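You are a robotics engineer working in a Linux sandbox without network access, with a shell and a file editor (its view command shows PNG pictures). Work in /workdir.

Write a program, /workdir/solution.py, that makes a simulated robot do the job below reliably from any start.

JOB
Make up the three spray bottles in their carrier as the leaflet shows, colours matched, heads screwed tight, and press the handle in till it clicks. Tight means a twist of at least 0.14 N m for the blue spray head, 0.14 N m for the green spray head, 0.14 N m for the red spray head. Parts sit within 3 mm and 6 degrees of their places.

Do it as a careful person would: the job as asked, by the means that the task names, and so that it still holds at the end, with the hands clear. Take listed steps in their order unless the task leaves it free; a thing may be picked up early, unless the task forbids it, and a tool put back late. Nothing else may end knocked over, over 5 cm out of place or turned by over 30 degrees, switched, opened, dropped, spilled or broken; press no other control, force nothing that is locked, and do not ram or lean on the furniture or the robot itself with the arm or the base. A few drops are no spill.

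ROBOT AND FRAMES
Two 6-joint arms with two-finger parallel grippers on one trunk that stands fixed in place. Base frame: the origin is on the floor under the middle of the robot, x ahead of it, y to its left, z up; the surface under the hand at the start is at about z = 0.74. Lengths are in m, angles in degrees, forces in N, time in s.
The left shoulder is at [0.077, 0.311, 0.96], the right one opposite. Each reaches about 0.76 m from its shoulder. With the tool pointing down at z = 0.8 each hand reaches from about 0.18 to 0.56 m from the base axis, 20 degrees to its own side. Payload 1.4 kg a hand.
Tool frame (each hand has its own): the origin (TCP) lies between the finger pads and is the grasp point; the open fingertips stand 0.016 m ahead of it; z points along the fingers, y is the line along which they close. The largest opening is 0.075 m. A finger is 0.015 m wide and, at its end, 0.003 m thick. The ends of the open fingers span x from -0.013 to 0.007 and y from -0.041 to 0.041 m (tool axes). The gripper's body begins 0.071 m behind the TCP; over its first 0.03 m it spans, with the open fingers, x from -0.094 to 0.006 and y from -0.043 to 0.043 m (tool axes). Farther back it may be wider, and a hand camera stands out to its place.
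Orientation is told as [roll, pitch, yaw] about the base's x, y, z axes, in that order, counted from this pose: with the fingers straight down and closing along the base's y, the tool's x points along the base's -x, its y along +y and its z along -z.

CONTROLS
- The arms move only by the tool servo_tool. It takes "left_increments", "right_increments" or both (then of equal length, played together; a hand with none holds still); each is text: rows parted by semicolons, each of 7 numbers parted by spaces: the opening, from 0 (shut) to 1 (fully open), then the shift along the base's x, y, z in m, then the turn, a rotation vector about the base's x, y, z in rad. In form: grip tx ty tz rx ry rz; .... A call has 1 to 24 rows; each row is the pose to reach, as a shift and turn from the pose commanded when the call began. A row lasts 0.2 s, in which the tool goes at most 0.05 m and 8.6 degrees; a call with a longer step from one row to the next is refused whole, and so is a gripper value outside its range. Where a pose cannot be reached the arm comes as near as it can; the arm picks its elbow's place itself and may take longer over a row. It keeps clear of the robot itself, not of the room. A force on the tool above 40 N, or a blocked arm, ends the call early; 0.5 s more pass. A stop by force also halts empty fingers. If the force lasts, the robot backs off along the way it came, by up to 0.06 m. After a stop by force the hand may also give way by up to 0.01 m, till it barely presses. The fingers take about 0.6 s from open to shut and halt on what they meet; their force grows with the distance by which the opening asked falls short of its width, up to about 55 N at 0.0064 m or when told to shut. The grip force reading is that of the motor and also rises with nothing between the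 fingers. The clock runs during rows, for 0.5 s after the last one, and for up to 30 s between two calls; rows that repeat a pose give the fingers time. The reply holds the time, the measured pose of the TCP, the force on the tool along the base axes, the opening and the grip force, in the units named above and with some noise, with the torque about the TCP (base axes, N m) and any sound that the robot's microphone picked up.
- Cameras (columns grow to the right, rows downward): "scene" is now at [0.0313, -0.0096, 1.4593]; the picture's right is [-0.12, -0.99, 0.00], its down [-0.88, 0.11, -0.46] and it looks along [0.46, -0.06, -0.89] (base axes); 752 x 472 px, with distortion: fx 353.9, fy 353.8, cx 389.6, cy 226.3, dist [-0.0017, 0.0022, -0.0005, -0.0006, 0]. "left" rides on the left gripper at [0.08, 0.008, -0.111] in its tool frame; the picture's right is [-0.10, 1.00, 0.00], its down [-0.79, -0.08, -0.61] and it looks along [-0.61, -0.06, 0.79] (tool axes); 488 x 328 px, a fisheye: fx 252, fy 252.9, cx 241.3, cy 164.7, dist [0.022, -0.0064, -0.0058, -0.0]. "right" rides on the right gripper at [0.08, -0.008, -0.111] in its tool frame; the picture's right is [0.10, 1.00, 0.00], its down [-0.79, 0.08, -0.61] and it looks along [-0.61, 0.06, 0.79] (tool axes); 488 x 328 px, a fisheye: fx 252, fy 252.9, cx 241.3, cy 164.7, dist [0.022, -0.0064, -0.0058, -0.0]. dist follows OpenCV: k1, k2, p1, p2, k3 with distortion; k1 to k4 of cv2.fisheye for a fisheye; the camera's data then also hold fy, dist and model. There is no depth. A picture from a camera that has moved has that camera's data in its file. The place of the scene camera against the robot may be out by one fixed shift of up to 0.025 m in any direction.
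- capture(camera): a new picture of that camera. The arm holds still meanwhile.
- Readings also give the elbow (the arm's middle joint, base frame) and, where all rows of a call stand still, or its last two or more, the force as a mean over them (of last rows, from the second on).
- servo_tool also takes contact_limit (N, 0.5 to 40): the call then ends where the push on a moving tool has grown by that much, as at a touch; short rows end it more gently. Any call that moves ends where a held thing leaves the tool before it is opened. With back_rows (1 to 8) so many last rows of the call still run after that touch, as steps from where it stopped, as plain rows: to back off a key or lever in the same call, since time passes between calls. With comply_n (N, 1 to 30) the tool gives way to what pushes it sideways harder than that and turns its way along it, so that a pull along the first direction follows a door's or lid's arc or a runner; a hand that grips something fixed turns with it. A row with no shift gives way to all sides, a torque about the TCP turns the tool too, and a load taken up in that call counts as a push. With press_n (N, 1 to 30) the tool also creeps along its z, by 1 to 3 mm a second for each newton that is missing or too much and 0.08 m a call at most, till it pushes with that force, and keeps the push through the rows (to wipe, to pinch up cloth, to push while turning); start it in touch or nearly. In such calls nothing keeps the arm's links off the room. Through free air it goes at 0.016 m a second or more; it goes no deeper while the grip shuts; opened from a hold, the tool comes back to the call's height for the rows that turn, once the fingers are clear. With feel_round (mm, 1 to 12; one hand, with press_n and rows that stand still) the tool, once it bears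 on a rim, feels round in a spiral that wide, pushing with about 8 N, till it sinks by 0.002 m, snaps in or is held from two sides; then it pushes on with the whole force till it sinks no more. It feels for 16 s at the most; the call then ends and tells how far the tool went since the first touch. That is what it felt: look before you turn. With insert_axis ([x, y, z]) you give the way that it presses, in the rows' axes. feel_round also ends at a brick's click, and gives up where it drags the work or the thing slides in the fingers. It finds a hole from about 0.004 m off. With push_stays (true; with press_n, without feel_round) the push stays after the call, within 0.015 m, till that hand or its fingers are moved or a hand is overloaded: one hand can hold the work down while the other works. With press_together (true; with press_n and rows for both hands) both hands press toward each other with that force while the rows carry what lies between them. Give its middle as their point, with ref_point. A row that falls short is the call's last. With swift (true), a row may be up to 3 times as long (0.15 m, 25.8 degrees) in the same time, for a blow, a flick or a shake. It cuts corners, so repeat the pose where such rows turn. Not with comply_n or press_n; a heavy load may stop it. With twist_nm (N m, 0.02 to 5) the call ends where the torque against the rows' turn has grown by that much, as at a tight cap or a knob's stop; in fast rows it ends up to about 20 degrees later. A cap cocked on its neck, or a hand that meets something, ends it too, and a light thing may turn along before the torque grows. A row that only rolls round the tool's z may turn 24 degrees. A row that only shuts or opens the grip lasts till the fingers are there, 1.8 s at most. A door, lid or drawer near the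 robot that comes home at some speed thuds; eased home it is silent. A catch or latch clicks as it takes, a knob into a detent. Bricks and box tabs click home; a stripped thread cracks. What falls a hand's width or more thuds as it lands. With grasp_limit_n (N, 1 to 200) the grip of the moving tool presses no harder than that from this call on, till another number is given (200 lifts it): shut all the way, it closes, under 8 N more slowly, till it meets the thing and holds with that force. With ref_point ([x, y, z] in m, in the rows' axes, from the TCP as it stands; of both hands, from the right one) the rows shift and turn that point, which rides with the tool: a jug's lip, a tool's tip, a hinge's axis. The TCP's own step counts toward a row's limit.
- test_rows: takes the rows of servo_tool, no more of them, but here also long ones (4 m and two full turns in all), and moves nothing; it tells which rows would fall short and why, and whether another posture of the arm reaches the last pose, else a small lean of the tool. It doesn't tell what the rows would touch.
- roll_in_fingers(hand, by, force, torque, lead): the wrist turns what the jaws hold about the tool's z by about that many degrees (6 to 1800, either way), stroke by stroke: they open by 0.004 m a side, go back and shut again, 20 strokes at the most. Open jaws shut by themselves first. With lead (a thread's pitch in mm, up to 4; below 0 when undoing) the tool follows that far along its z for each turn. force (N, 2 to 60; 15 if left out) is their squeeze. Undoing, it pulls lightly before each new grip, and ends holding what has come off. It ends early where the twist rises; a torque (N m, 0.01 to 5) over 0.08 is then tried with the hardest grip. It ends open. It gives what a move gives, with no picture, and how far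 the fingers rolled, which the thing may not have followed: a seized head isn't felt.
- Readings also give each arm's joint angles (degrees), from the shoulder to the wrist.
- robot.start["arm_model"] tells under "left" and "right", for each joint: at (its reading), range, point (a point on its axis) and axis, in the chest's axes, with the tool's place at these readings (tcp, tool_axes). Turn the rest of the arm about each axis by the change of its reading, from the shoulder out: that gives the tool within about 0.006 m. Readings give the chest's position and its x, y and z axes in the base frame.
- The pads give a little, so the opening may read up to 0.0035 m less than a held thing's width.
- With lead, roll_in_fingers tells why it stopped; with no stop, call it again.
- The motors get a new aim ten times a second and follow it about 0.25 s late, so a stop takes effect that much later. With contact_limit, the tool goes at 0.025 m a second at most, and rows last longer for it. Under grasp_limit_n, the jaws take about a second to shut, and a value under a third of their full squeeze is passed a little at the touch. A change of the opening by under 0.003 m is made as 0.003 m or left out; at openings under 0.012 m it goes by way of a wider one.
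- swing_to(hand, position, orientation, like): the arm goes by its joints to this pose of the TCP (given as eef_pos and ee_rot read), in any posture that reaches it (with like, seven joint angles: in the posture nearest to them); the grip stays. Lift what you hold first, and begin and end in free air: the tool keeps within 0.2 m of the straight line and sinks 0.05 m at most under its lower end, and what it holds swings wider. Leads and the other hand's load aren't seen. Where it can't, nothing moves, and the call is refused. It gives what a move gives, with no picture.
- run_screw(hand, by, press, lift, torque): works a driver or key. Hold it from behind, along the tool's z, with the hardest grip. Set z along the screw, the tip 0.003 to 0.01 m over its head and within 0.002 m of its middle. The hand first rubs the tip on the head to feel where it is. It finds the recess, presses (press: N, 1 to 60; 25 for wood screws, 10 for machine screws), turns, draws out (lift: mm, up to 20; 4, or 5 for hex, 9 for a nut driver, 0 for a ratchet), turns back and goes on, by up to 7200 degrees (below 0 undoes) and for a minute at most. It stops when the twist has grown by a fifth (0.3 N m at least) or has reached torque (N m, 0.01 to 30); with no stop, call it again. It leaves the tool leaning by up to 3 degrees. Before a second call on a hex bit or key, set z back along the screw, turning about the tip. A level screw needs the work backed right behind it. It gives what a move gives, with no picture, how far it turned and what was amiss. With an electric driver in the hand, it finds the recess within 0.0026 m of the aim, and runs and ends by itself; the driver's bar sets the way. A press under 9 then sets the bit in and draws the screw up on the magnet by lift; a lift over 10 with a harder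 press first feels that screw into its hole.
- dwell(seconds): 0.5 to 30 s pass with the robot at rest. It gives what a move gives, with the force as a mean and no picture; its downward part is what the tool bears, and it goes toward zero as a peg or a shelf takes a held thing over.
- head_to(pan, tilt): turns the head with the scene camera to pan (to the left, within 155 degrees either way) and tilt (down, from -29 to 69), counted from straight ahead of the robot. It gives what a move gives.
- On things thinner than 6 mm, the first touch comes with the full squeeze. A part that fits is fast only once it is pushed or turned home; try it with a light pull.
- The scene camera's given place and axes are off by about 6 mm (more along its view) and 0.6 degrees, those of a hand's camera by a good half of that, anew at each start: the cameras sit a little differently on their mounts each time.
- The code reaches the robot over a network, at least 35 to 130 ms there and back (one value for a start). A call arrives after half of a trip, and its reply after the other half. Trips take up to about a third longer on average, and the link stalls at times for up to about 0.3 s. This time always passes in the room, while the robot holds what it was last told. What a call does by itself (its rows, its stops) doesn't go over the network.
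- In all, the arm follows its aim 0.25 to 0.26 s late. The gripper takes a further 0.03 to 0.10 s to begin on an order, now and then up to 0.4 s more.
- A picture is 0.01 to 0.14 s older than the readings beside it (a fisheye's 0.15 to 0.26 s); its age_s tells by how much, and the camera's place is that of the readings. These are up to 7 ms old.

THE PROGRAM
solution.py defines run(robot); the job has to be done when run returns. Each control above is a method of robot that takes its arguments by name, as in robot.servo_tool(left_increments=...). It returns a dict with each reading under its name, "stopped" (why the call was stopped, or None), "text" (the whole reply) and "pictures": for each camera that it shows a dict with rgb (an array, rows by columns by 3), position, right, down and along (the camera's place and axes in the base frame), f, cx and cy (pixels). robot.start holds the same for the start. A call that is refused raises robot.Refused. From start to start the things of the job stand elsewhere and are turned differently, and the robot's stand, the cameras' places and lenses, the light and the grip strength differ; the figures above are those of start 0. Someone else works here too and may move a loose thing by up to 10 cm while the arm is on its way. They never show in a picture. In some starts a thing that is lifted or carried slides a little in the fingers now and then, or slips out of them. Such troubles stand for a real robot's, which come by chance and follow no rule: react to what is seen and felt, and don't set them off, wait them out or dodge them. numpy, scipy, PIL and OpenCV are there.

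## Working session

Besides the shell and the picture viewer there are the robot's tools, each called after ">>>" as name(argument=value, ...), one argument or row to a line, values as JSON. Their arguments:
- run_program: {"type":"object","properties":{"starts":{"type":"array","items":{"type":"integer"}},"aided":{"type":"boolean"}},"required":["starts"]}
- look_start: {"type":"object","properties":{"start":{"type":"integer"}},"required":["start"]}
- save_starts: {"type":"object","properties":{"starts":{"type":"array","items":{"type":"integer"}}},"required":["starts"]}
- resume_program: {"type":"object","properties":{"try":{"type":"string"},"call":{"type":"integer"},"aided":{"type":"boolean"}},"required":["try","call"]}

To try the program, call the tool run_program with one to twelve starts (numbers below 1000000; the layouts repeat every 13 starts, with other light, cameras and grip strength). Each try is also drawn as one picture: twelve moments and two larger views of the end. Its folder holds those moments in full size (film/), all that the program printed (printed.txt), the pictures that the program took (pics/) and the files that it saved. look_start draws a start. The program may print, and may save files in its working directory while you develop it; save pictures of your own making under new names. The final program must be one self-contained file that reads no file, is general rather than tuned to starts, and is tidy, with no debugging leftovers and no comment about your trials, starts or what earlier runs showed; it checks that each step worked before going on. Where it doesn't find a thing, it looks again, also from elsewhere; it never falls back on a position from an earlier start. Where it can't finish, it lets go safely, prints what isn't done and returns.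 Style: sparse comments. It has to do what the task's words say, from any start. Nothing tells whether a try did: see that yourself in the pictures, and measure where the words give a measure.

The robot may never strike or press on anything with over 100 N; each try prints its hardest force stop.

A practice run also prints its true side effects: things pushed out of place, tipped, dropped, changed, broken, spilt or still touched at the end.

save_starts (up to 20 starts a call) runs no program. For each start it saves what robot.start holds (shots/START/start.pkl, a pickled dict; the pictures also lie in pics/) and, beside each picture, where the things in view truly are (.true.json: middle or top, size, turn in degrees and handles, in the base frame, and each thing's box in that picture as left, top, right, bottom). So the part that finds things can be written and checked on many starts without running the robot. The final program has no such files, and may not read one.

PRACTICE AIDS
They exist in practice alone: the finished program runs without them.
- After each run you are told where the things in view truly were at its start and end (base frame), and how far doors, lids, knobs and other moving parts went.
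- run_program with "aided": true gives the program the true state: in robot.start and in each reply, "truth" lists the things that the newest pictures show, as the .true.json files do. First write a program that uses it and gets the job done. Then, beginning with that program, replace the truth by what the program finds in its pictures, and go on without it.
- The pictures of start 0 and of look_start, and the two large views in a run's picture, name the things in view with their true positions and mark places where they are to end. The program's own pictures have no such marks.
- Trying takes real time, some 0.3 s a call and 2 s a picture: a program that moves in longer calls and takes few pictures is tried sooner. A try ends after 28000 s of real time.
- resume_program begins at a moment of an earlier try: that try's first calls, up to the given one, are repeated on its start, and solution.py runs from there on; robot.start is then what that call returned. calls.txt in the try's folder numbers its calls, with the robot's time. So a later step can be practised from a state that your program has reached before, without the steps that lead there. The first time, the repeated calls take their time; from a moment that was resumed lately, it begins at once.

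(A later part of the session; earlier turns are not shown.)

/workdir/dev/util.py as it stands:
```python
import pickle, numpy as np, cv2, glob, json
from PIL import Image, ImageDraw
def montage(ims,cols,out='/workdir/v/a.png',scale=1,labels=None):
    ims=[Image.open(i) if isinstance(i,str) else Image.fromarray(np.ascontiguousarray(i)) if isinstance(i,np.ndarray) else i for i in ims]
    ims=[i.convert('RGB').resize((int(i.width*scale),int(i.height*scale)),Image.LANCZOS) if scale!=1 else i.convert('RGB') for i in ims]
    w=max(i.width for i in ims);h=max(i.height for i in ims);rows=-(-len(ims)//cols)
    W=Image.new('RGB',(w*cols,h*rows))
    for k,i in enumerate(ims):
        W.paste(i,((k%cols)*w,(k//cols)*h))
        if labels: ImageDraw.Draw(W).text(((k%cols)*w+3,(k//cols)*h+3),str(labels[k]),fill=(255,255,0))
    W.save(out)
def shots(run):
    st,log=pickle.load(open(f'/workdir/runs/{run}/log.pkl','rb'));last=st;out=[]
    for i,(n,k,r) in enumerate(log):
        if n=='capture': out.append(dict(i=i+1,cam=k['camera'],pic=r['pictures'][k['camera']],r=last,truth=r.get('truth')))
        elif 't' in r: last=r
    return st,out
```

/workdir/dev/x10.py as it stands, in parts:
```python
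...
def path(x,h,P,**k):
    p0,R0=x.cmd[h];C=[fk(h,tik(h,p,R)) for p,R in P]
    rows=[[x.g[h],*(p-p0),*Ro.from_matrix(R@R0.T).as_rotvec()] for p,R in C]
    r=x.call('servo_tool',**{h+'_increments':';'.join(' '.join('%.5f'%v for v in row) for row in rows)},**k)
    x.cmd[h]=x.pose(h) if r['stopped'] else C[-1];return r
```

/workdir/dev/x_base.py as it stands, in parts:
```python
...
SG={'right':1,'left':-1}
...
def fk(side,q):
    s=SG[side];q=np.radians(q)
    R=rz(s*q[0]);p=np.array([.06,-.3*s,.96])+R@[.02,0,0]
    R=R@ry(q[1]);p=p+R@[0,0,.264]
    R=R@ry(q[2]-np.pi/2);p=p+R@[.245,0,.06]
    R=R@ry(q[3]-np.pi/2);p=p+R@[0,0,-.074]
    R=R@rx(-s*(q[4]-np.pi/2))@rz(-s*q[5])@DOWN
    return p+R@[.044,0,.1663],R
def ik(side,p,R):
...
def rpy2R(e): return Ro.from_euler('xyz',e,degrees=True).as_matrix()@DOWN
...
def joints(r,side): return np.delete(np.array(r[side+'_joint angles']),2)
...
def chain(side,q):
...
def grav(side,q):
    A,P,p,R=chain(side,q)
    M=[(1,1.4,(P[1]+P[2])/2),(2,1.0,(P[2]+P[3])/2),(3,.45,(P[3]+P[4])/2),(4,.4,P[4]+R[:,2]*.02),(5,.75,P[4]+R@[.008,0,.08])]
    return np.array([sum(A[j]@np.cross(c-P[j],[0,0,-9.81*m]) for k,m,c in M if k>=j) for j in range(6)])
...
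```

View /workdir/v/a.png

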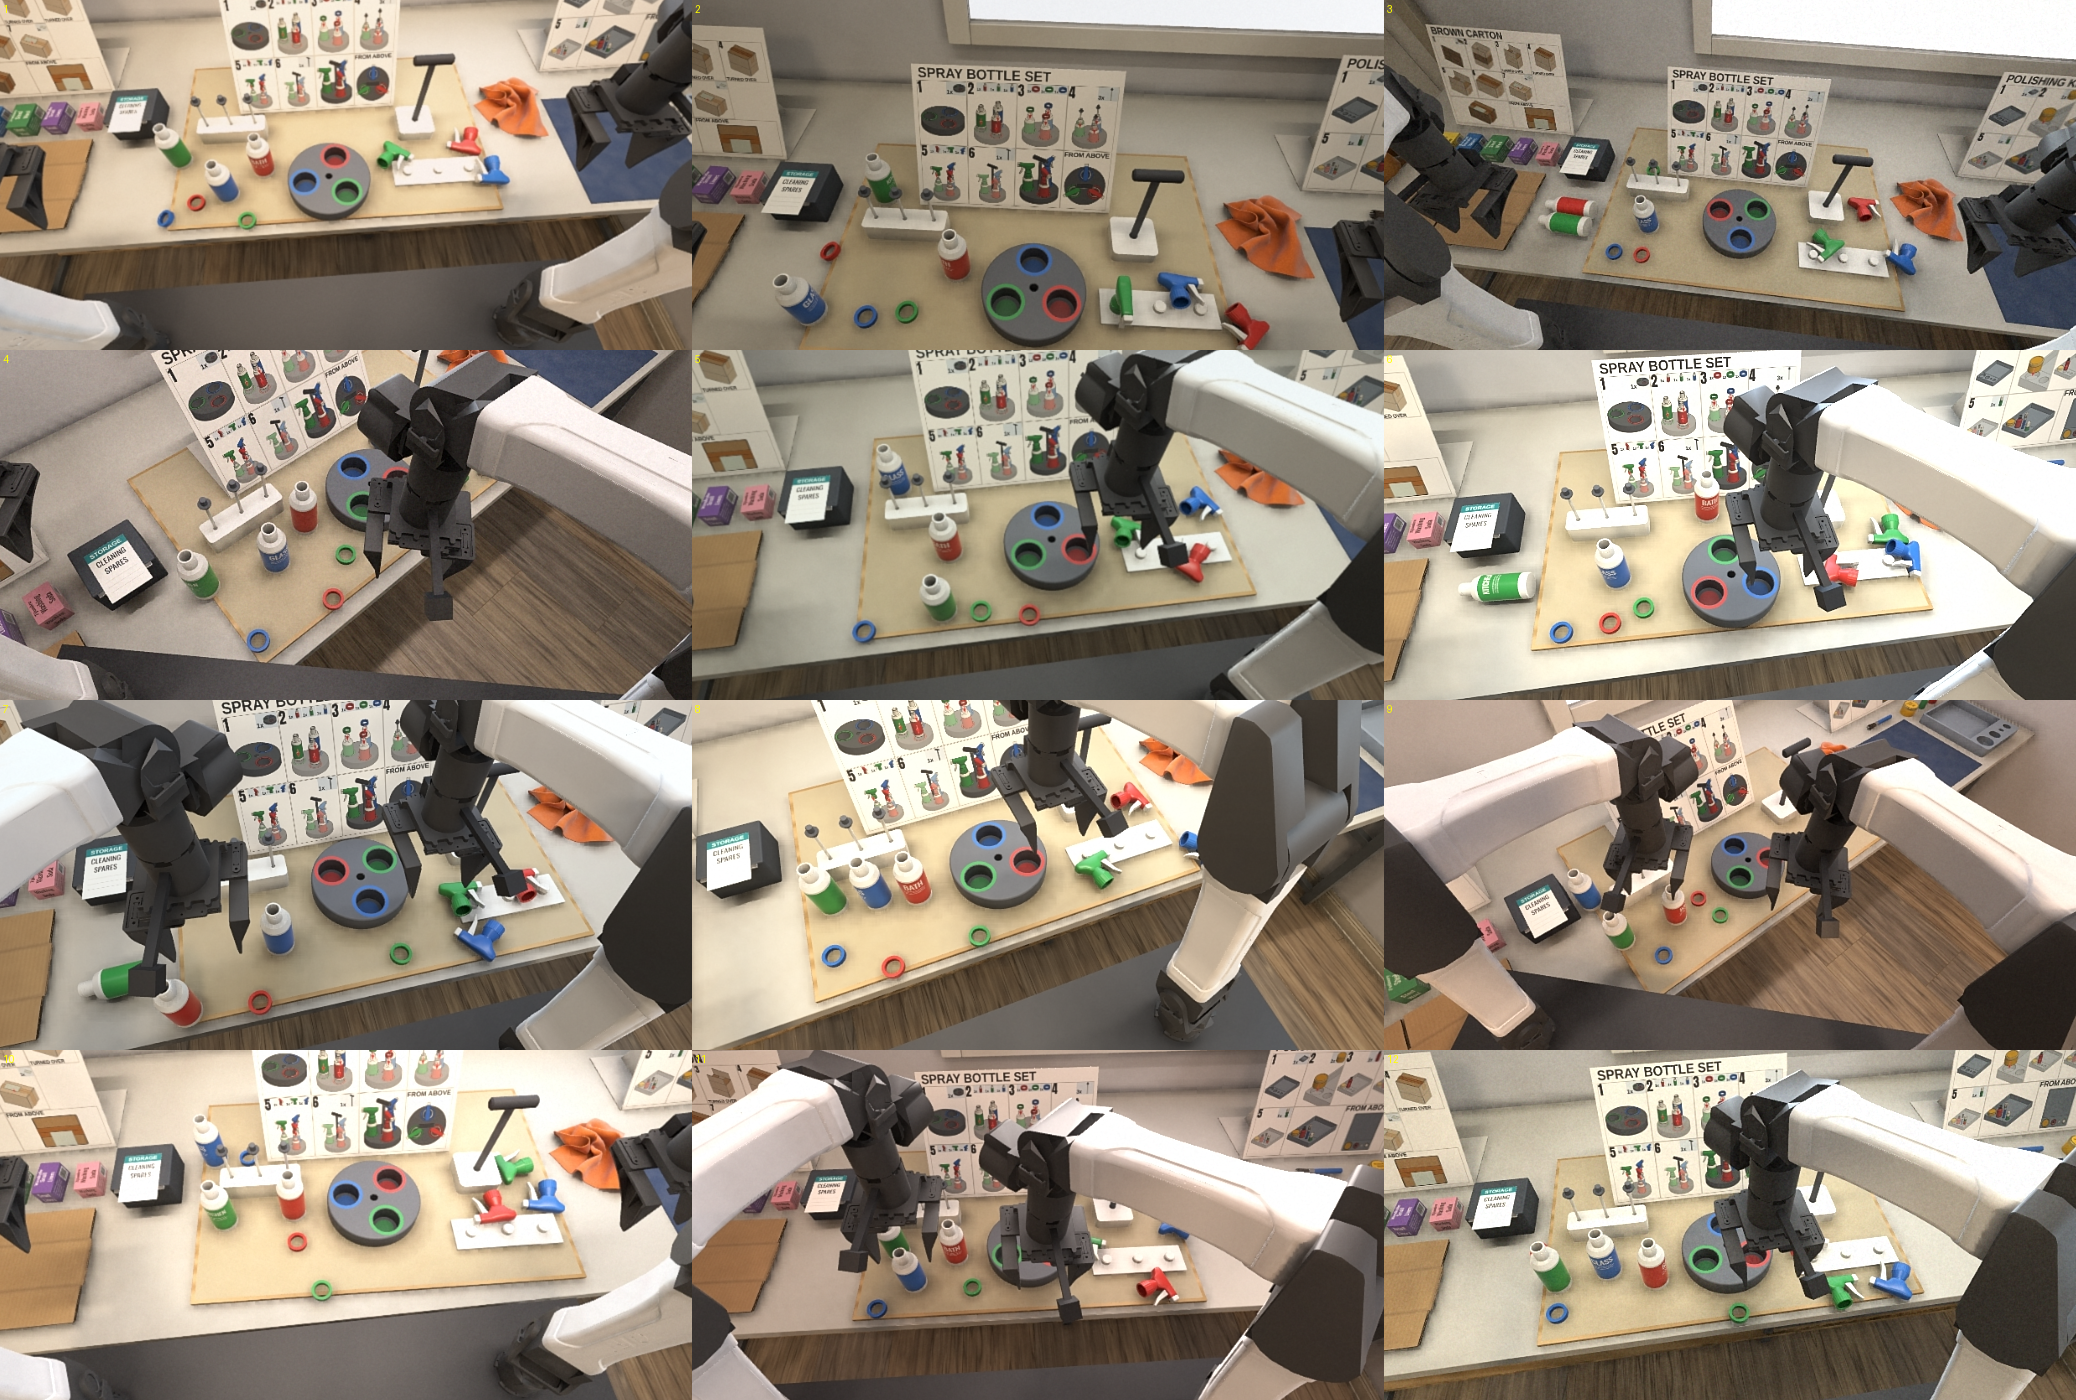

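```bash
cd /workdir && python -c "
import sys;sys.path.insert(0,'dev')
from util import *
from x_base import *
st,log=pickle.load(open('runs/005_start2/log.pkl','rb'))
print([k for k in st]); 
for n,k,r in log[:40]:
    if n=='capture':
        print({a:(b if a!='pictures' else {c:{e:f for e,f in p.items() if e!='rgb'} for c,p in b.items()}) for a,b in r.items() if a!='truth'});break
print({a:b for a,b in log[1][2].items() if a not in('text','truth')})
for i in (0,1,2):
  s=pickle.load(open(f'shots/{i}/start.pkl','rb'))
  for h in SG:
    p=s['pictures'][h];R0=rpy2R(s[h+'_ee_rot']);print(h,R0.T@(np.array(p['position'])-s[h+'_eef_pos']),(R0.T@np.c_[p['right'],p['down'],p['along']]).T.ravel(),p['f'])
import os
for r in sorted(os.listdir('runs')):
    if os.path.exists(f'runs/{r}/log.pkl'):
        st,S=shots(r);print(r,{c:sum(s['cam']==c for s in S) for c in ('scene','left','right')},end='; ')
"

```

```text
['stopped', 'text', 't', 'left_eef_pos', 'left_ee_rot', 'left_force', 'left_ft_torque', 'left_opening', 'left_grip_force', 'left_joint angles', 'left_elbow', 'right_eef_pos', 'right_ee_rot', 'right_force', 'right_ft_torque', 'right_opening', 'right_grip_force', 'right_joint angles', 'right_elbow', 'chest position', 'chest axes', 'head pan, tilt', 'pictures', 'arm_model']
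{'stopped': None, 'text': 'taken', 'taken': '', 'pictures': {'left': {'position': array([0.2614, 0.2471, 1.0099]), 'right': array([0.3909, 0.9191, 0.0481]), 'down': array([ 0.3033, -0.178 ,  0.9362]), 'along': array([ 0.869 , -0.3514, -0.3483]), 'f': 252.0, 'cx': 241.3, 'cy': 164.7, 'fy': 252.9, 'dist': array([ 0.022 , -0.0064, -0.0058, -0.    ]), 'model': 'fisheye', 'age_s': 0.232}}}
{'stopped': None, 't': 3.9, 'left_eef_pos': [0.3791, 0.1992, 0.9586], 'left_ee_rot': [-0.2, -31.9, -18.3], 'left_force': [0.2, 0.3, 0.4], 'left_mean force': [0.62, -0.63, -0.16], 'left_ft_torque': [-0.03, 0.02, 0.0], 'left_opening': 0.075, 'left_grip_force': 0.0, 'left_joint angles': [17.3, -5.4, 0.0, 117.5, 35.9, 89.3, -0.9], 'left_elbow': [0.0551, 0.3009, 1.2229], 'right_eef_pos': [0.2851, -0.4252, 0.9888], 'right_ee_rot': [-0.5, 0.0, -0.4], 'right_force': [0.2, -0.5, 0.1], 'right_mean force': [0.36, -0.08, 0.05], 'right_ft_torque': [-0.02, 0.01, 0.03], 'right_opening': 0.075, 'right_grip_force': 0.1, 'right_joint angles': [-24.7, 5.2, 0.0, 97.1, 77.5, 90.5, -24.4], 'right_elbow': [0.1, -0.3181, 1.2231], "left joints allow a turn about the tool's z of": [120.0, -120.0], 'chest position': [0.0001, -0.0, 0.9599], 'chest axes': [[1.0, 0.0, 0.0], [0.0, 1.0, 0.0], [0.0, 0.0, 1.0]], 'head pan, tilt': [0.1, 55.0], 'pictures': {}}
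right [ 0.079  -0.0079 -0.1114] [ 0.0974  0.9953 -0.0008 -0.7873  0.0765 -0.6119 -0.6089  0.0601  0.791 ] 252.0
left [ 0.0803  0.0084 -0.1103] [-0.0979  0.9952  0.     -0.7874 -0.0774 -0.6116 -0.6086 -0.0599  0.7912] 252.0
right [ 0.0775 -0.007  -0.1083] [ 0.0959  0.9953  0.     -0.7875  0.0759 -0.6116 -0.6088  0.0587  0.7911] 252.0
left [ 0.0808  0.008  -0.1104] [-0.0997  0.9951 -0.0003 -0.7881 -0.0793 -0.6104 -0.6074 -0.0606  0.792 ] 252.0
right [ 0.0801 -0.0086 -0.1116] [ 0.099   0.995   0.0007 -0.7869  0.0787 -0.6122 -0.6092  0.0601  0.7907] 252.0
left [ 0.0801  0.0077 -0.1106] [-0.0956  0.9955 -0.0001 -0.7871 -0.0757 -0.6121 -0.6093 -0.0586  0.7908] 252.0
003_start2 {'scene': 1, 'left': 2, 'right': 1}; 004_start1 {'scene': 9, 'left': 48, 'right': 48}; 004_start15 {'scene': 9, 'left': 48, 'right': 48}; 004_start2 {'scene': 9, 'left': 48, 'right': 48}; 004_start3 {'scene': 9, 'left': 48, 'right': 48}; 005_start2 {'scene': 16, 'left': 26, 'right': 17}; 006_start2 {'scene': 4, 'left': 10, 'right': 0}; 007_start2 {'scene': 0, 'left': 11, 'right': 3}; 008_start2 {'scene': 0, 'left': 11, 'right': 0}; 009_start2 {'scene': 0, 'left': 6, 'right': 2}; 010_start2 {'scene': 0, 'left': 14, 'right': 0}; 011_start2 {'scene': 0, 'left': 12, 'right': 0}; 012_start2 {'scene': 0, 'left': 14, 'right': 5}; 013_start2 {'scene': 0, 'left': 0, 'right': 20}; 014_start2 {'scene': 0, 'left': 0, 'right': 7}; 016_start2 {'scene': 0, 'left': 0, 'right': 22}; 017_start2 {'scene': 2, 'left': 2, 'right': 2}; 018_start2 {'scene': 16, 'left': 0, 'right': 13}; 019_start2 {'scene': 14, 'left': 0, 'right': 7}; 020_start2 {'scene': 7, 'left': 0, 'right': 2}; 021_start2 {'scene': 0, 'left': 0, 'right': 4}; 
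```

```bash
cd /workdir && python -c "
import sys;sys.path.insert(0,'dev')
from util import *
from x_base import *
np.set_printoptions(precision=5)
for run in ('004_start1','004_start3'):
  st,S=shots(run)
  for h in SG:
    M=[];E=[]
    for s in S:
      if s['cam']==h:
        p=s['pic'];r=s['r'];R0=rpy2R(r[h+'_ee_rot']);M.append(np.r_[R0.T@(np.array(p['position'])-r[h+'_eef_pos']),(R0.T@np.c_[p['right'],p['down'],p['along']]).T.ravel()])
        E.append(ik(h,np.array(r[h+'_eef_pos']),R0)-joints(r,h))
    print(run,h,np.mean(M,0),np.std(M,0)[[0,1,2,3,9]],np.std(E,0),np.mean(E,0))
  print([ (s['pic']['position'],s['pic']['along'],s['r']['head pan, tilt']) for s in S if s['cam']=='scene'][:3], S[0]['pic'].keys())
"

```

```text
004_start1 right [ 0.07751 -0.00737 -0.10789  0.09591  0.99539 -0.00006 -0.78743  0.07585 -0.61174 -0.60891  0.05871  0.79106] [0.00051 0.0008  0.00031 0.00054 0.00064] [0.03587 0.04624 0.05551 0.0545  0.04939 0.04748] [ 0.00096  0.01284 -0.01567  0.00504  0.00813  0.00032]
004_start1 left [ 0.08056  0.00789 -0.11069 -0.09828  0.99515  0.00048 -0.78717 -0.07744 -0.61184 -0.60886 -0.06052  0.79097] [0.00029 0.00042 0.00019 0.00083 0.00087] [0.03917 0.03771 0.0687  0.06129 0.04224 0.04851] [-0.00735 -0.00946 -0.0035   0.01203 -0.00344 -0.01721]
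[(array([0.0391, 0.    , 1.4656]), array([ 0.5289,  0.0005, -0.8487]), [0.1, 58.1]), (array([0.0391, 0.    , 1.4656]), array([ 0.5289,  0.0005, -0.8487]), [0.1, 58.1]), (array([0.0391, 0.    , 1.4656]), array([ 0.5289,  0.0005, -0.8487]), [0.1, 58.1])] dict_keys(['position', 'right', 'down', 'along', 'f', 'cx', 'cy', 'fy', 'dist', 'model', 'age_s', 'rgb'])
004_start3 right [ 0.07963 -0.00811 -0.11119  0.09858  0.99513  0.00065 -0.7869   0.07836 -0.61208 -0.60915  0.05985  0.79079] [0.00077 0.00089 0.00044 0.00054 0.00068] [0.03709 0.04381 0.0639  0.05481 0.04605 0.04474] [-0.00813 -0.00013  0.00294 -0.00286  0.00056  0.00074]
004_start3 left [ 0.08045  0.00815 -0.11047 -0.09657  0.99533  0.0005  -0.78686 -0.07605 -0.61242 -0.60952 -0.05952  0.79054] [0.00046 0.00033 0.00021 0.00052 0.00057] [0.04179 0.04676 0.06143 0.04889 0.04483 0.05043] [ 0.01144  0.00975 -0.01139  0.00924  0.0102   0.00758]
[(array([0.0393, 0.0001, 1.4659]), array([ 0.5312,  0.0008, -0.8472]), [0.1, 57.9]), (array([0.0393, 0.0001, 1.4659]), array([ 0.5312,  0.0008, -0.8472]), [0.1, 57.9]), (array([0.0393, 0.0001, 1.4659]), array([ 0.5312,  0.0008, -0.8472]), [0.1, 57.9])] dict_keys(['position', 'right', 'down', 'along', 'f', 'cx', 'cy', 'fy', 'dist', 'model', 'age_s', 'rgb'])
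```

```bash
cd /workdir && python -c "
import sys;sys.path.insert(0,'dev')
from util import *
from x_base import *
np.set_printoptions(precision=2)
st,log=pickle.load(open('runs/004_start1/log.pkl','rb'))
h='right';p=st['pictures'][h];R0=rpy2R(st[h+'_ee_rot']);m=R0.T@(np.array(p['position'])-st[h+'_eef_pos'])
n=0
for i,(nm,k,r) in enumerate(log):
    if nm=='capture' and k['camera']==h:
        a=[x for x in log[:i] if 't' in x[2]][-1];b=[x for x in log[i:] if 't' in x[2]][0]
        c=lambda r:np.array(r[h+'_eef_pos'])+rpy2R(r[h+'_ee_rot'])@m
        print(i,a[0],list(a[1]),a[2]['t'],(r['pictures'][h]['position']-c(a[2]))*1e3,b[0],list(b[1]),b[2]['t'],(c(b[2])-c(a[2]))*1e3);n+=1
        if n>7:break
print([np.array(r['left_eef_pos'])*1e3 for nm,k,r in log if 'right_increments' in k][:8])
for i in range(13):
  s=pickle.load(open(f'shots/{i}/start.pkl','rb'))
  print(i,[rpy2R(s[h+'_ee_rot']).T@(np.array(s['pictures'][h]['position'])-s[h+'_eef_pos'])*1e3 for h in SG],[round(s['pictures'][c]['f']) for c in s['pictures']],s['chest position'])
"

```

```text
5 servo_tool ['right_increments'] 8.4 [0.41 0.25 0.01] dwell ['seconds'] 11.2 [0.1 0.  0. ]
7 dwell ['seconds'] 11.2 [0.31 0.25 0.01] servo_tool ['right_increments'] 14.3 [-89.82  41.94  26.3 ]
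10 servo_tool ['right_increments'] 14.3 [ 1.33 -0.4   0.31] servo_tool ['right_increments'] 19.0 [152.53 -37.62  28.77]
13 servo_tool ['right_increments'] 20.2 [-0.26  1.33  0.27] servo_tool ['right_increments'] 24.9 [ -48.46  -15.5  -126.2 ]
16 servo_tool ['right_increments'] 28.3 [1.4  0.55 1.09] servo_tool ['right_increments'] 33.0 [ -58.26 -149.02  -95.27]
19 servo_tool ['right_increments'] 33.8 [ 0.47 -0.33  0.07] servo_tool ['right_increments'] 36.3 [ 17.17 138.    22.65]
21 servo_tool ['right_increments'] 36.3 [-0.11  0.37 -0.08] servo_tool ['right_increments'] 40.6 [ 202.86 -120.62  -15.93]
23 servo_tool ['right_increments'] 40.6 [1.43 0.89 0.25] servo_tool ['right_increments'] 43.1 [-166.16   90.34   86.42]
[array([246.1, 477.3, 988.5]), array([ 295.8,  465.9, 1019.4]), array([ 295.9,  465.9, 1019.5]), array([ 296. ,  465.9, 1019.6]), array([ 296. ,  465.8, 1019.6]), array([ 295.9,  465.9, 1019.7]), array([ 296. ,  465.9, 1019.7]), array([ 296. ,  465.9, 1019.7])]
0 [array([  79.04,   -7.95, -111.4 ]), array([  80.25,    8.45, -110.33])] [354, 252, 252] [0.0, -0.0, 0.9601]
1 [array([  77.46,   -7.01, -108.27]), array([  80.76,    7.99, -110.41])] [330, 252, 252] [-0.0001, 0.0001, 0.96]
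2 [array([  80.06,   -8.59, -111.63]), array([  80.06,    7.68, -110.6 ])] [405, 252, 252] [0.0001, -0.0, 0.9599]
3 [array([  78.97,   -8.26, -111.71]), array([  80.27,    8.46, -110.52])] [296, 252, 252] [-0.0001, -0.0, 0.9599]
4 [array([  79.87,   -8.77, -110.9 ]), array([  80.18,    7.95, -110.63])] [400, 252, 252] [-0.0001, -0.0002, 0.9601]
5 [array([  79.54,   -7.01, -111.55]), array([  80.86,    8.28, -110.52])] [397, 252, 252] [0.0001, -0.0002, 0.9601]
6 [array([  81.64,   -7.09, -111.94]), array([  80.97,    7.39, -110.34])] [389, 252, 252] [-0.0001, 0.0001, 0.9601]
7 [array([  79.36,   -8.21, -108.78]), array([  80.74,    7.71, -110.63])] [411, 252, 252] [-0.0, -0.0001, 0.96]
8 [array([  80.63,   -6.63, -111.96]), array([  81.18,    7.31, -110.26])] [406, 252, 252] [0.0, -0.0, 0.9601]
9 [array([  81.72,   -7.24, -111.71]), array([  80.64,    7.31, -110.45])] [317, 252, 252] [0.0, 0.0001, 0.96]
10 [array([  80.66,   -6.59, -111.57]), array([  80.85,    7.8 , -110.28])] [378, 252, 252] [0.0002, 0.0, 0.96]
11 [array([  80.86,   -6.86, -111.64]), array([  80.93,    7.85, -110.47])] [348, 252, 252] [-0.0, 0.0, 0.96]
12 [array([  79.06,   -7.18, -111.74]), array([  81.06,    8.28, -110.22])] [398, 252, 252] [0.0001, -0.0, 0.9598]
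```

```bash
mkdir -p /workdir/dev/src && cd /workdir/dev/src && cat > 10_geometry.py <<'EOF'
"""Makes up three spray bottles in their carrier with two arms and three cameras.

Poses are 4x4 matrices in the base frame, lengths in metres, angles in degrees.
"""
import math
from itertools import product

import cv2
import numpy as np
from scipy.spatial import ConvexHull
from scipy.spatial.transform import Rotation

MM = 1e-3
DEG = math.pi / 180


class Trouble(Exception):
    """A step did not work; the caller may look again and retry."""


# ---------------------------------------------------------------- geometry

def turn(axis, angle):
    angle = np.asarray(angle, float) * DEG
    out = np.zeros(angle.shape + (4, 4))
    i, j = (axis + 1) % 3, (axis + 2) % 3
    out[..., axis, axis] = out[..., 3, 3] = 1
    out[..., i, i] = out[..., j, j] = np.cos(angle)
    out[..., j, i] = np.sin(angle)
    out[..., i, j] = -out[..., j, i]
    return out


def rx(angle):
    return turn(0, angle)


def ry(angle):
    return turn(1, angle)


def rz(angle):
    return turn(2, angle)


def shift(x=0.0, y=0.0, z=0.0):
    x, y, z = np.broadcast_arrays(x, y, z)
    out = np.zeros(x.shape + (4, 4)) + np.eye(4)
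    out[..., 0, 3], out[..., 1, 3], out[..., 2, 3] = x, y, z
    return out


def inv(pose):
    out = np.zeros_like(pose)
    out[..., :3, :3] = np.swapaxes(pose[..., :3, :3], -1, -2)
    out[..., :3, 3:] = -out[..., :3, :3] @ pose[..., :3, 3:]
    out[..., 3, 3] = 1
    return out


def apply(pose, points):
    return points @ np.swapaxes(pose[..., :3, :3], -1, -2) + pose[..., None, :3, 3]


def pose_of(twist):
    out = np.eye(4)
    out[:3, :3] = cv2.Rodrigues(np.array(twist[3:], float))[0]
    out[:3, 3] = twist[:3]
    return out


def twist_of(pose):
    return np.concatenate([pose[..., :3, 3], Rotation.from_matrix(pose[..., :3, :3]).as_rotvec()], -1)


def spread(lengths, angles):
    """Standard deviations of a pose, given in mm and degrees."""
    return np.r_[np.ones(3) * lengths * MM, np.ones(3) * angles * DEG]


def norm(vectors):
    return np.sqrt((vectors * vectors).sum(-1))


def unit(vectors):
    return vectors / (norm(vectors)[..., None] + 1e-12)


def wrap(angle):
    return (angle + 180) % 360 - 180


def bearing(vector):
    return np.arctan2(vector[..., 1], vector[..., 0]) / DEG


def lean(pose):
    return math.acos(np.clip(pose[2, 2], -1, 1)) / DEG


def grid(*values):
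    return np.array(list(product(*values)), float).T


DOWN = ry(180)
EOF
cat > 20_shapes.py <<'EOF'


# ---------------------------------------------------------------- shapes of the things, in mm

RED, GREEN, BLUE, DARK, GREY, WHITE, BEIGE, UNKNOWN = range(8)
COLOURS = {RED: 'red', GREEN: 'green', BLUE: 'blue'}


def lathe(*profile, at=(0, 0), sides=24):
    """Corners of a round piece from (radius, height) pairs."""
    angle = np.arange(sides) * 2 * math.pi / sides
    ring = np.c_[np.cos(angle), np.sin(angle)] / (1 - (math.pi / sides) ** 2 / 6)
    return np.vstack([np.c_[ring * radius + at, np.full(sides, z)] for radius, z in profile])


def slab(*profile):
    """Corners of a piece that is symmetric in y from (x, z, width) triples."""
    return np.array([(x, side * width / 2, z) for x, z, width in profile for side in (-1, 1)])


def box(xs, ys, zs):
    return grid(xs, ys, zs).T


class Shape:
    """A union of shaded convex pieces: its planes serve collisions and rays, its edges serve vision."""

    def __init__(self, *pieces, step=3.0):
        planes, edges, self.starts = [], [], []
        for shade, corners in pieces:
            corners = np.asarray(corners, float) * MM
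            hull = ConvexHull(corners)
            bounds = np.r_[np.c_[np.eye(3), -corners.max(0)], np.c_[-np.eye(3), corners.min(0)]]
            self.starts.append(sum(map(len, planes)))
            planes.append(np.unique(np.r_[hull.equations, bounds].round(6) + 0.0, axis=0))
            normals = hull.equations[:, :3]
            for face, k in product(range(len(normals)), range(3)):
                other = hull.neighbors[face, k]
                a, b = corners[np.delete(hull.simplices[face], k)]
                if other > face and normals[face] @ normals[other] < 1 - 1e-7:
                    count = max(1, round(norm(b - a) / MM / step))
                    rest = np.r_[(b - a) / count, normals[face], normals[other], shade]
                    edges += [np.r_[a + (b - a) * (i + .5) / count, rest] for i in range(count)]
        self.planes = np.vstack(planes).astype(np.float32)
        self.shades = np.array([shade for shade, _ in pieces])
        self.points, self.along, self.face_a, self.face_b, shades = np.hsplit(np.array(edges), [3, 6, 9, 12])
        self.edge_shades = shades[:, 0].astype(int)
        self.low, self.high = self.points.min(0), self.points.max(0)
        self.centre = (self.low + self.high) / 2
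        self.radius = norm(self.points - self.centre).max()
        self.skin = self.points[np.unique(np.floor(self.points / .009), axis=0, return_index=True)[1]]

    def distance(self, points):
        """A lower bound of the signed distance."""
        heights = self.planes[:, :3] @ points.T.astype(np.float32) + self.planes[:, 3:]
        return np.maximum.reduceat(heights, self.starts).min(0)

    def cast(self, eye, rays):
        """For each ray, the multiple of it at which it meets the shape, and the shade there."""
        slope = self.planes[:, :3] @ rays.T.astype(np.float32)
        slope[slope == 0] = 1e-12
        cross = -(self.planes[:, :3] @ eye.astype(np.float32) + self.planes[:, 3])[:, None] / slope
        enter = np.maximum.reduceat(np.where(slope < 0, cross, -np.inf), self.starts)
        leave = np.minimum.reduceat(np.where(slope > 0, cross, np.inf), self.starts)
        enter[(enter > leave) | (leave < 0)] = np.inf
        return enter.min(0), self.shades[enter.argmin(0)]


def bottle_shape(colour):
    return Shape((WHITE, lathe((25.7, 0), (25.7, 8))), (colour, lathe((26, 8), (26, 88))),
                 (WHITE, lathe((25.7, 88), (25.7, 91), (22.5, 104))), (WHITE, lathe((12.8, 104), (12.8, 133))),
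                 (GREY, lathe((10, 133), (10, 133.05))))


def ring_shape(colour):
    outer, inner = (lathe((radius, 0), (radius, 11)).reshape(2, 24, 3) for radius in (19.6, 14))
    sectors = (np.r_[outer[:, [i - 2, i - 1, i]], inner[:, [i - 2, i]]].reshape(-1, 3) if False else
               np.hstack([outer[:, [i - 2, i - 1, i]], inner[:, [i - 2, i]]]).reshape(-1, 3) for i in range(0, 24, 2))
    return Shape(*((colour, corners) for corners in sectors))


def head_shape(colour):
    """The nozzle points along x; the origin is the middle of the collar's rim."""
    return Shape((colour, lathe((17, 0), (17, 14), (13, 28))),
                 (colour, slab((-13, 28, 20), (13, 28, 20), (-18, 46, 24), (20, 41, 22))),
                 (colour, slab((-33, 46, 18), (-33, 58, 18), (-12, 44, 24.5), (-12, 67, 22), (42, 41, 19), (42, 63, 19))),
                 (WHITE, slab((42, 44, 17), (42, 61, 17), (51, 44, 17), (51, 61, 17))),
                 (WHITE, slab((21, 41, 11), (34, 41, 11), (38, 0, 9), (42, 1, 9))))


TUBE = Shape((WHITE, lathe((3, 0), (3, 110), sides=12)), (DARK, lathe((6, 110), (9, 114), (9, 121))),
             (DARK, lathe((12, 121), (12, 124))), (DARK, lathe((6.25, 124), (6.25, 137))))
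HANDLE = Shape((DARK, lathe((7, 0), (7, 205))), (DARK, lathe((11, -42), (11, 42))[:, [2, 1, 0]] + [0, 0, 210]))
WELLS = {RED: rz(-30) @ shift(.058, 0, .005), GREEN: rz(-150) @ shift(.058, 0, .005), BLUE: rz(90) @ shift(.058, 0, .005)}
CARRIER = Shape((GREY, lathe((97, 0), (97, 39.9), sides=48)), (DARK, lathe((7.5, 39.9), (7.5, 40))),
                *((colour, lathe((34.7, 39.9), (34.7, 40), at=well[:2, 3] / MM, sides=48)) for colour, well in WELLS.items()))
EOF
cat > 30_arms.py <<'EOF'


# ---------------------------------------------------------------- arms

JOINT_LOW = np.array([-148, -88, 2, -88, 2, -118.])
JOINT_HIGH = np.array([173, 118, 175, 88, 178, 118.])
UPPER_ARM, FOREARM, ELBOW_BEND = .264, math.hypot(.245, .06), math.atan2(.06, .245)
WRIST_TO_TCP = shift(.044, 0, .1663)
LINK_MASSES = ((1, 1.4, (0, 0, .132)), (2, 1.0, (.1225, 0, .03)), (3, .45, (0, 0, -.037)),
               (4, .4, (0, 0, -.02)), (5, .75, (-.036, 0, -.0863)))
SAG = np.array([0, .032, -.007, .381, .206, 0])  # degrees per N m that the readings miss
STIFFNESS = np.array([280, 280, 280, 14, 12, 12.]) * DEG
FRICTION = np.array([.04, .12, .1, .27, .3, .29])
FULL_OPENING = .075


def finger_balls():
    balls = []
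    for z, low, high, thick, count in ((14.5, -6, 7, 3, 3), (10, -9.5, 7.5, 3.6, 4), (5, -13, 8, 4.4, 4),
                                       (0, -17, 8, 5, 5), (-6, -23, 8, 6.5, 5), (-13, -29, 9, 9, 5),
                                       (-21, -37, 9, 11.5, 5), (-30, -47, 10, 16, 4), (-41, -60, 10, 22, 4),
                                       (-53, -82, 10, 29, 4), (-64, -98, 10, 33, 4)):
        balls += [(x, thick / 2, z, thick / 2) for x in np.linspace(low + thick / 2, high - thick / 2, count)]
    return np.array(balls) * MM


FINGER = finger_balls()
PALM = np.array([(x, y, -78, 16) for x in (-82, -58, -32, -7) for y in (-30, 0, 30)]
                + [(-44, 0, z, 33) for z in (-105, -135, -165, -190)]
                + [(20, 0, -90, 12), (40, 0, -100, 12), (60, 0, -110, 13), (90, 0, -120, 25)]) * MM
LINK_BALLS = {3: np.array([(0, 0, 0, 45), (0, 0, -40, 42), (42, 0, -74, 36), (35, 0, -30, 36)]) * MM,
              2: np.array([(x, 0, 60 * min(1, x / 60), 42) for x in (0, 40, 80, 120, 160, 200)]) * MM,
              1: np.array([(0, 0, z, 45) for z in (60, 110, 160, 210)]) * MM}


def hand_balls(opening):
    finger = FINGER + [0, opening / 2, 0, 0]
    return np.vstack([finger, finger * [1, -1, 1, 1], PALM])


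def moved(pose, balls):
    centres = apply(pose, balls[:, :3])
    return np.concatenate([centres, np.broadcast_to(balls[:, 3:], centres.shape[:-1] + (1,))], -1)


def read_pose(reply, side):
    pose = shift(*reply[side + '_eef_pos'])
    pose[:3, :3] = Rotation.from_euler('xyz', reply[side + '_ee_rot'], degrees=True).as_matrix()
    return pose @ DOWN


def picture_pose(picture):
    pose = shift(*picture['position'])
    pose[:3, :3] = Rotation.from_matrix(np.c_[picture['right'], picture['down'], picture['along']]).as_matrix()
    return pose


class Arm:
    """Kinematics of one arm. Joint values are the true ones unless they are called readings."""

    ERRORS = np.r_[.3, .5, .5, 4, 4, 4, np.full(3, .02), spread(3.5, .35)]

    def __init__(self, side, start):
        self.side, self.sign = side, 1 if side == 'right' else -1
        self.base = np.array([.06, -.3 * self.sign, .96])
        self.errors = np.zeros(15)  # joint offsets, shift of the base, camera mount
        self.given_mount = inv(read_pose(start, side)) @ picture_pose(start['pictures'][side])
        self.command = read_pose(start, side)
        self.opening = start[side + '_opening']
        self.grip = self.opening / FULL_OPENING
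        self.held = None
        self.update(start)

    def update(self, reply):
        self.readings = self.solve(read_pose(reply, self.side), self.base)
        self.opening = reply[self.side + '_opening']
        self.force = np.array(reply.get(self.side + '_mean force', reply[self.side + '_force']))
        self.torque = np.array(reply[self.side + '_ft_torque'])

    def links(self, q, base=None):
        q = np.moveaxis(q, -1, 0)
        steps = (shift(*(self.base + self.errors[6:9] if base is None else base)) @ rz(self.sign * q[0]),
                 shift(.02) @ ry(q[1]), shift(z=UPPER_ARM) @ ry(q[2] - 90), shift(.245, 0, .06) @ ry(q[3] - 90),
                 shift(z=-.074) @ rx(-self.sign * (q[4] - 90)), rz(-self.sign * q[5]) @ DOWN @ WRIST_TO_TCP)
        frames = [steps[0]]
        for step in steps[1:]:
            frames.append(frames[-1] @ step)
        return frames

    def tool(self, q):
        return self.links(q)[5]

    def solve(self, pose, base=None):
        """Joint values for tool poses; not a number where the arm is too short."""
        wrist = pose @ inv(WRIST_TO_TCP)
        place = wrist[..., :3, 3] - (self.base + self.errors[6:9] if base is None else base)
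        heading = bearing(place)
        m = rz(-heading) @ wrist @ DOWN
        pitch = np.arctan2(m[..., 0, 2], m[..., 2, 2])
        out = np.hypot(place[..., 0], place[..., 1]) - .02 + .074 * np.sin(pitch)
        up = place[..., 2] + .074 * np.cos(pitch)
        with np.errstate(invalid='ignore'):
            elbow = np.arccos((out ** 2 + up ** 2 - UPPER_ARM ** 2 - FOREARM ** 2) / (2 * UPPER_ARM * FOREARM))
        q1 = np.arctan2(out, up) - np.arctan2(FOREARM * np.sin(elbow), UPPER_ARM + FOREARM * np.cos(elbow))
        q2 = elbow + ELBOW_BEND
        q4 = math.pi / 2 + self.sign * np.arcsin(np.clip(m[..., 1, 2], -1, 1))
        q5 = -self.sign * np.arctan2(m[..., 1, 0], m[..., 1, 1])
        return np.stack([self.sign * heading * DEG, q1, q2, pitch + math.pi - q1 - q2, q4, q5], -1) / DEG

    def freedom(self, q):
        """Degrees left to the nearest joint limit, awkward wrist or straight elbow."""
        readings = q - self.errors[:6]
        low = np.maximum(JOINT_LOW, [-75, -88, 27, -88, 15, -118])
        high = np.minimum(JOINT_HIGH, [100, 118, 175, 88, 165, 118])
        return np.nan_to_num(np.minimum(readings - low, high - readings).min(-1), nan=-99)

    def axes(self, q):
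        frames = self.links(q)
        ways = [frames[0][:3, 2] * self.sign, frames[1][:3, 1], frames[2][:3, 1], frames[3][:3, 1],
                frames[4][:3, 0] * -self.sign, frames[5][:3, 2] * self.sign]
        return np.array(ways), np.array([frames[i][:3, 3] for i in (0, 1, 2, 3, 4, 4)]), frames

    def torques(self, q, force):
        """Joint torques from a force on the TCP."""
        ways, places, frames = self.axes(q)
        return (ways * np.cross(frames[5][:3, 3] - places, force)).sum(1)

    def sag(self, q):
        ways, places, frames = self.axes(q)
        torque = np.zeros(6)
        for link, mass, centre in LINK_MASSES:
            lever = apply(frames[link], np.array(centre)) - places
            torque += 9.81 * mass * (lever[:, 0] * ways[:, 1] - lever[:, 1] * ways[:, 0]) * (np.arange(6) <= link)
        return SAG * torque

    def true_joints(self, readings):
        return readings + self.errors[:6] + self.sag(readings)

    def readings_for(self, q):
        return q - self.errors[:6] - self.sag(q - self.errors[:6])

    @property
    def q(self):
        return self.true_joints(self.readings)

    @property
    def pose(self):
        return self.tool(self.q)

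    @property
    def mount(self):
        return self.given_mount @ pose_of(self.errors[9:])

    def picture_readings(self, picture):
        return self.solve(picture_pose(picture) @ inv(self.given_mount), self.base)

    def balls(self, q, opening):
        frames = self.links(q)
        return np.concatenate([moved(frames[5], hand_balls(opening))]
                              + [moved(frames[link], balls) for link, balls in LINK_BALLS.items()], -2)
EOF
sed -i 's/    sectors = (np.r_\[outer.*if False else$/    sectors = (/' 20_shapes.py && python - <<'EOF'
s=open('20_shapes.py').read()
s=s.replace("    sectors = (\n               np.hstack","    sectors = (np.hstack")
open('20_shapes.py','w').write(s)
EOF
cd /workdir && cat dev/src/[123]0*.py > dev/sol.py && python -c "
import sys,time;sys.path.insert(0,'dev')
import x_base as xb, pickle
t=time.time()
from sol import *
print(time.time()-t)
st=pickle.load(open('shots/1/start.pkl','rb'))
for h in ('left','right'):
    a=Arm(h,st);q=np.array([20,30,70,40,60,-50.]);T=a.tool(q);p,R=xb.fk(h,q);print(abs(T[:3,3]-p).max(),abs(T[:3,:3]-R).max(),a.solve(T),a.sag(q),xb.SAG*xb.grav(h,q),abs(a.axes(q)[0]-xb.chain(h,q)[0]).max(),a.balls(np.array([q,q]),.03).shape)
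t=time.time()
for s in (bottle_shape(0),ring_shape(0),head_shape(0),TUBE,HANDLE,CARRIER): print(len(s.planes),len(s.points),len(s.skin),time.time()-t)
"

```

```text
0.09554839134216309
1.1102230246251565e-16 3.3306690738754696e-16 [ 20.  30.  70.  40.  60. -50.] [ 0.      0.3346 -0.0433  0.3804  0.0465  0.    ] [ 0.      0.3346 -0.0433  0.3804  0.0465  0.    ] 2.220446049250313e-16 (2, 128, 4)
1.1102230246251565e-16 3.3306690738754696e-16 [ 20.  30.  70.  40.  60. -50.] [ 0.      0.3346 -0.0433  0.3804  0.0465  0.    ] [ 0.      0.3346 -0.0433  0.3804  0.0465  0.    ] 2.220446049250313e-16 (2, 128, 4)
174 1536 288 0.048370361328125
124 480 40 0.04838824272155762
104 834 154 0.04839181900024414
132 852 76 0.04839444160461426
60 2400 168 0.04839682579040527
246 1800 352 0.04839944839477539
```

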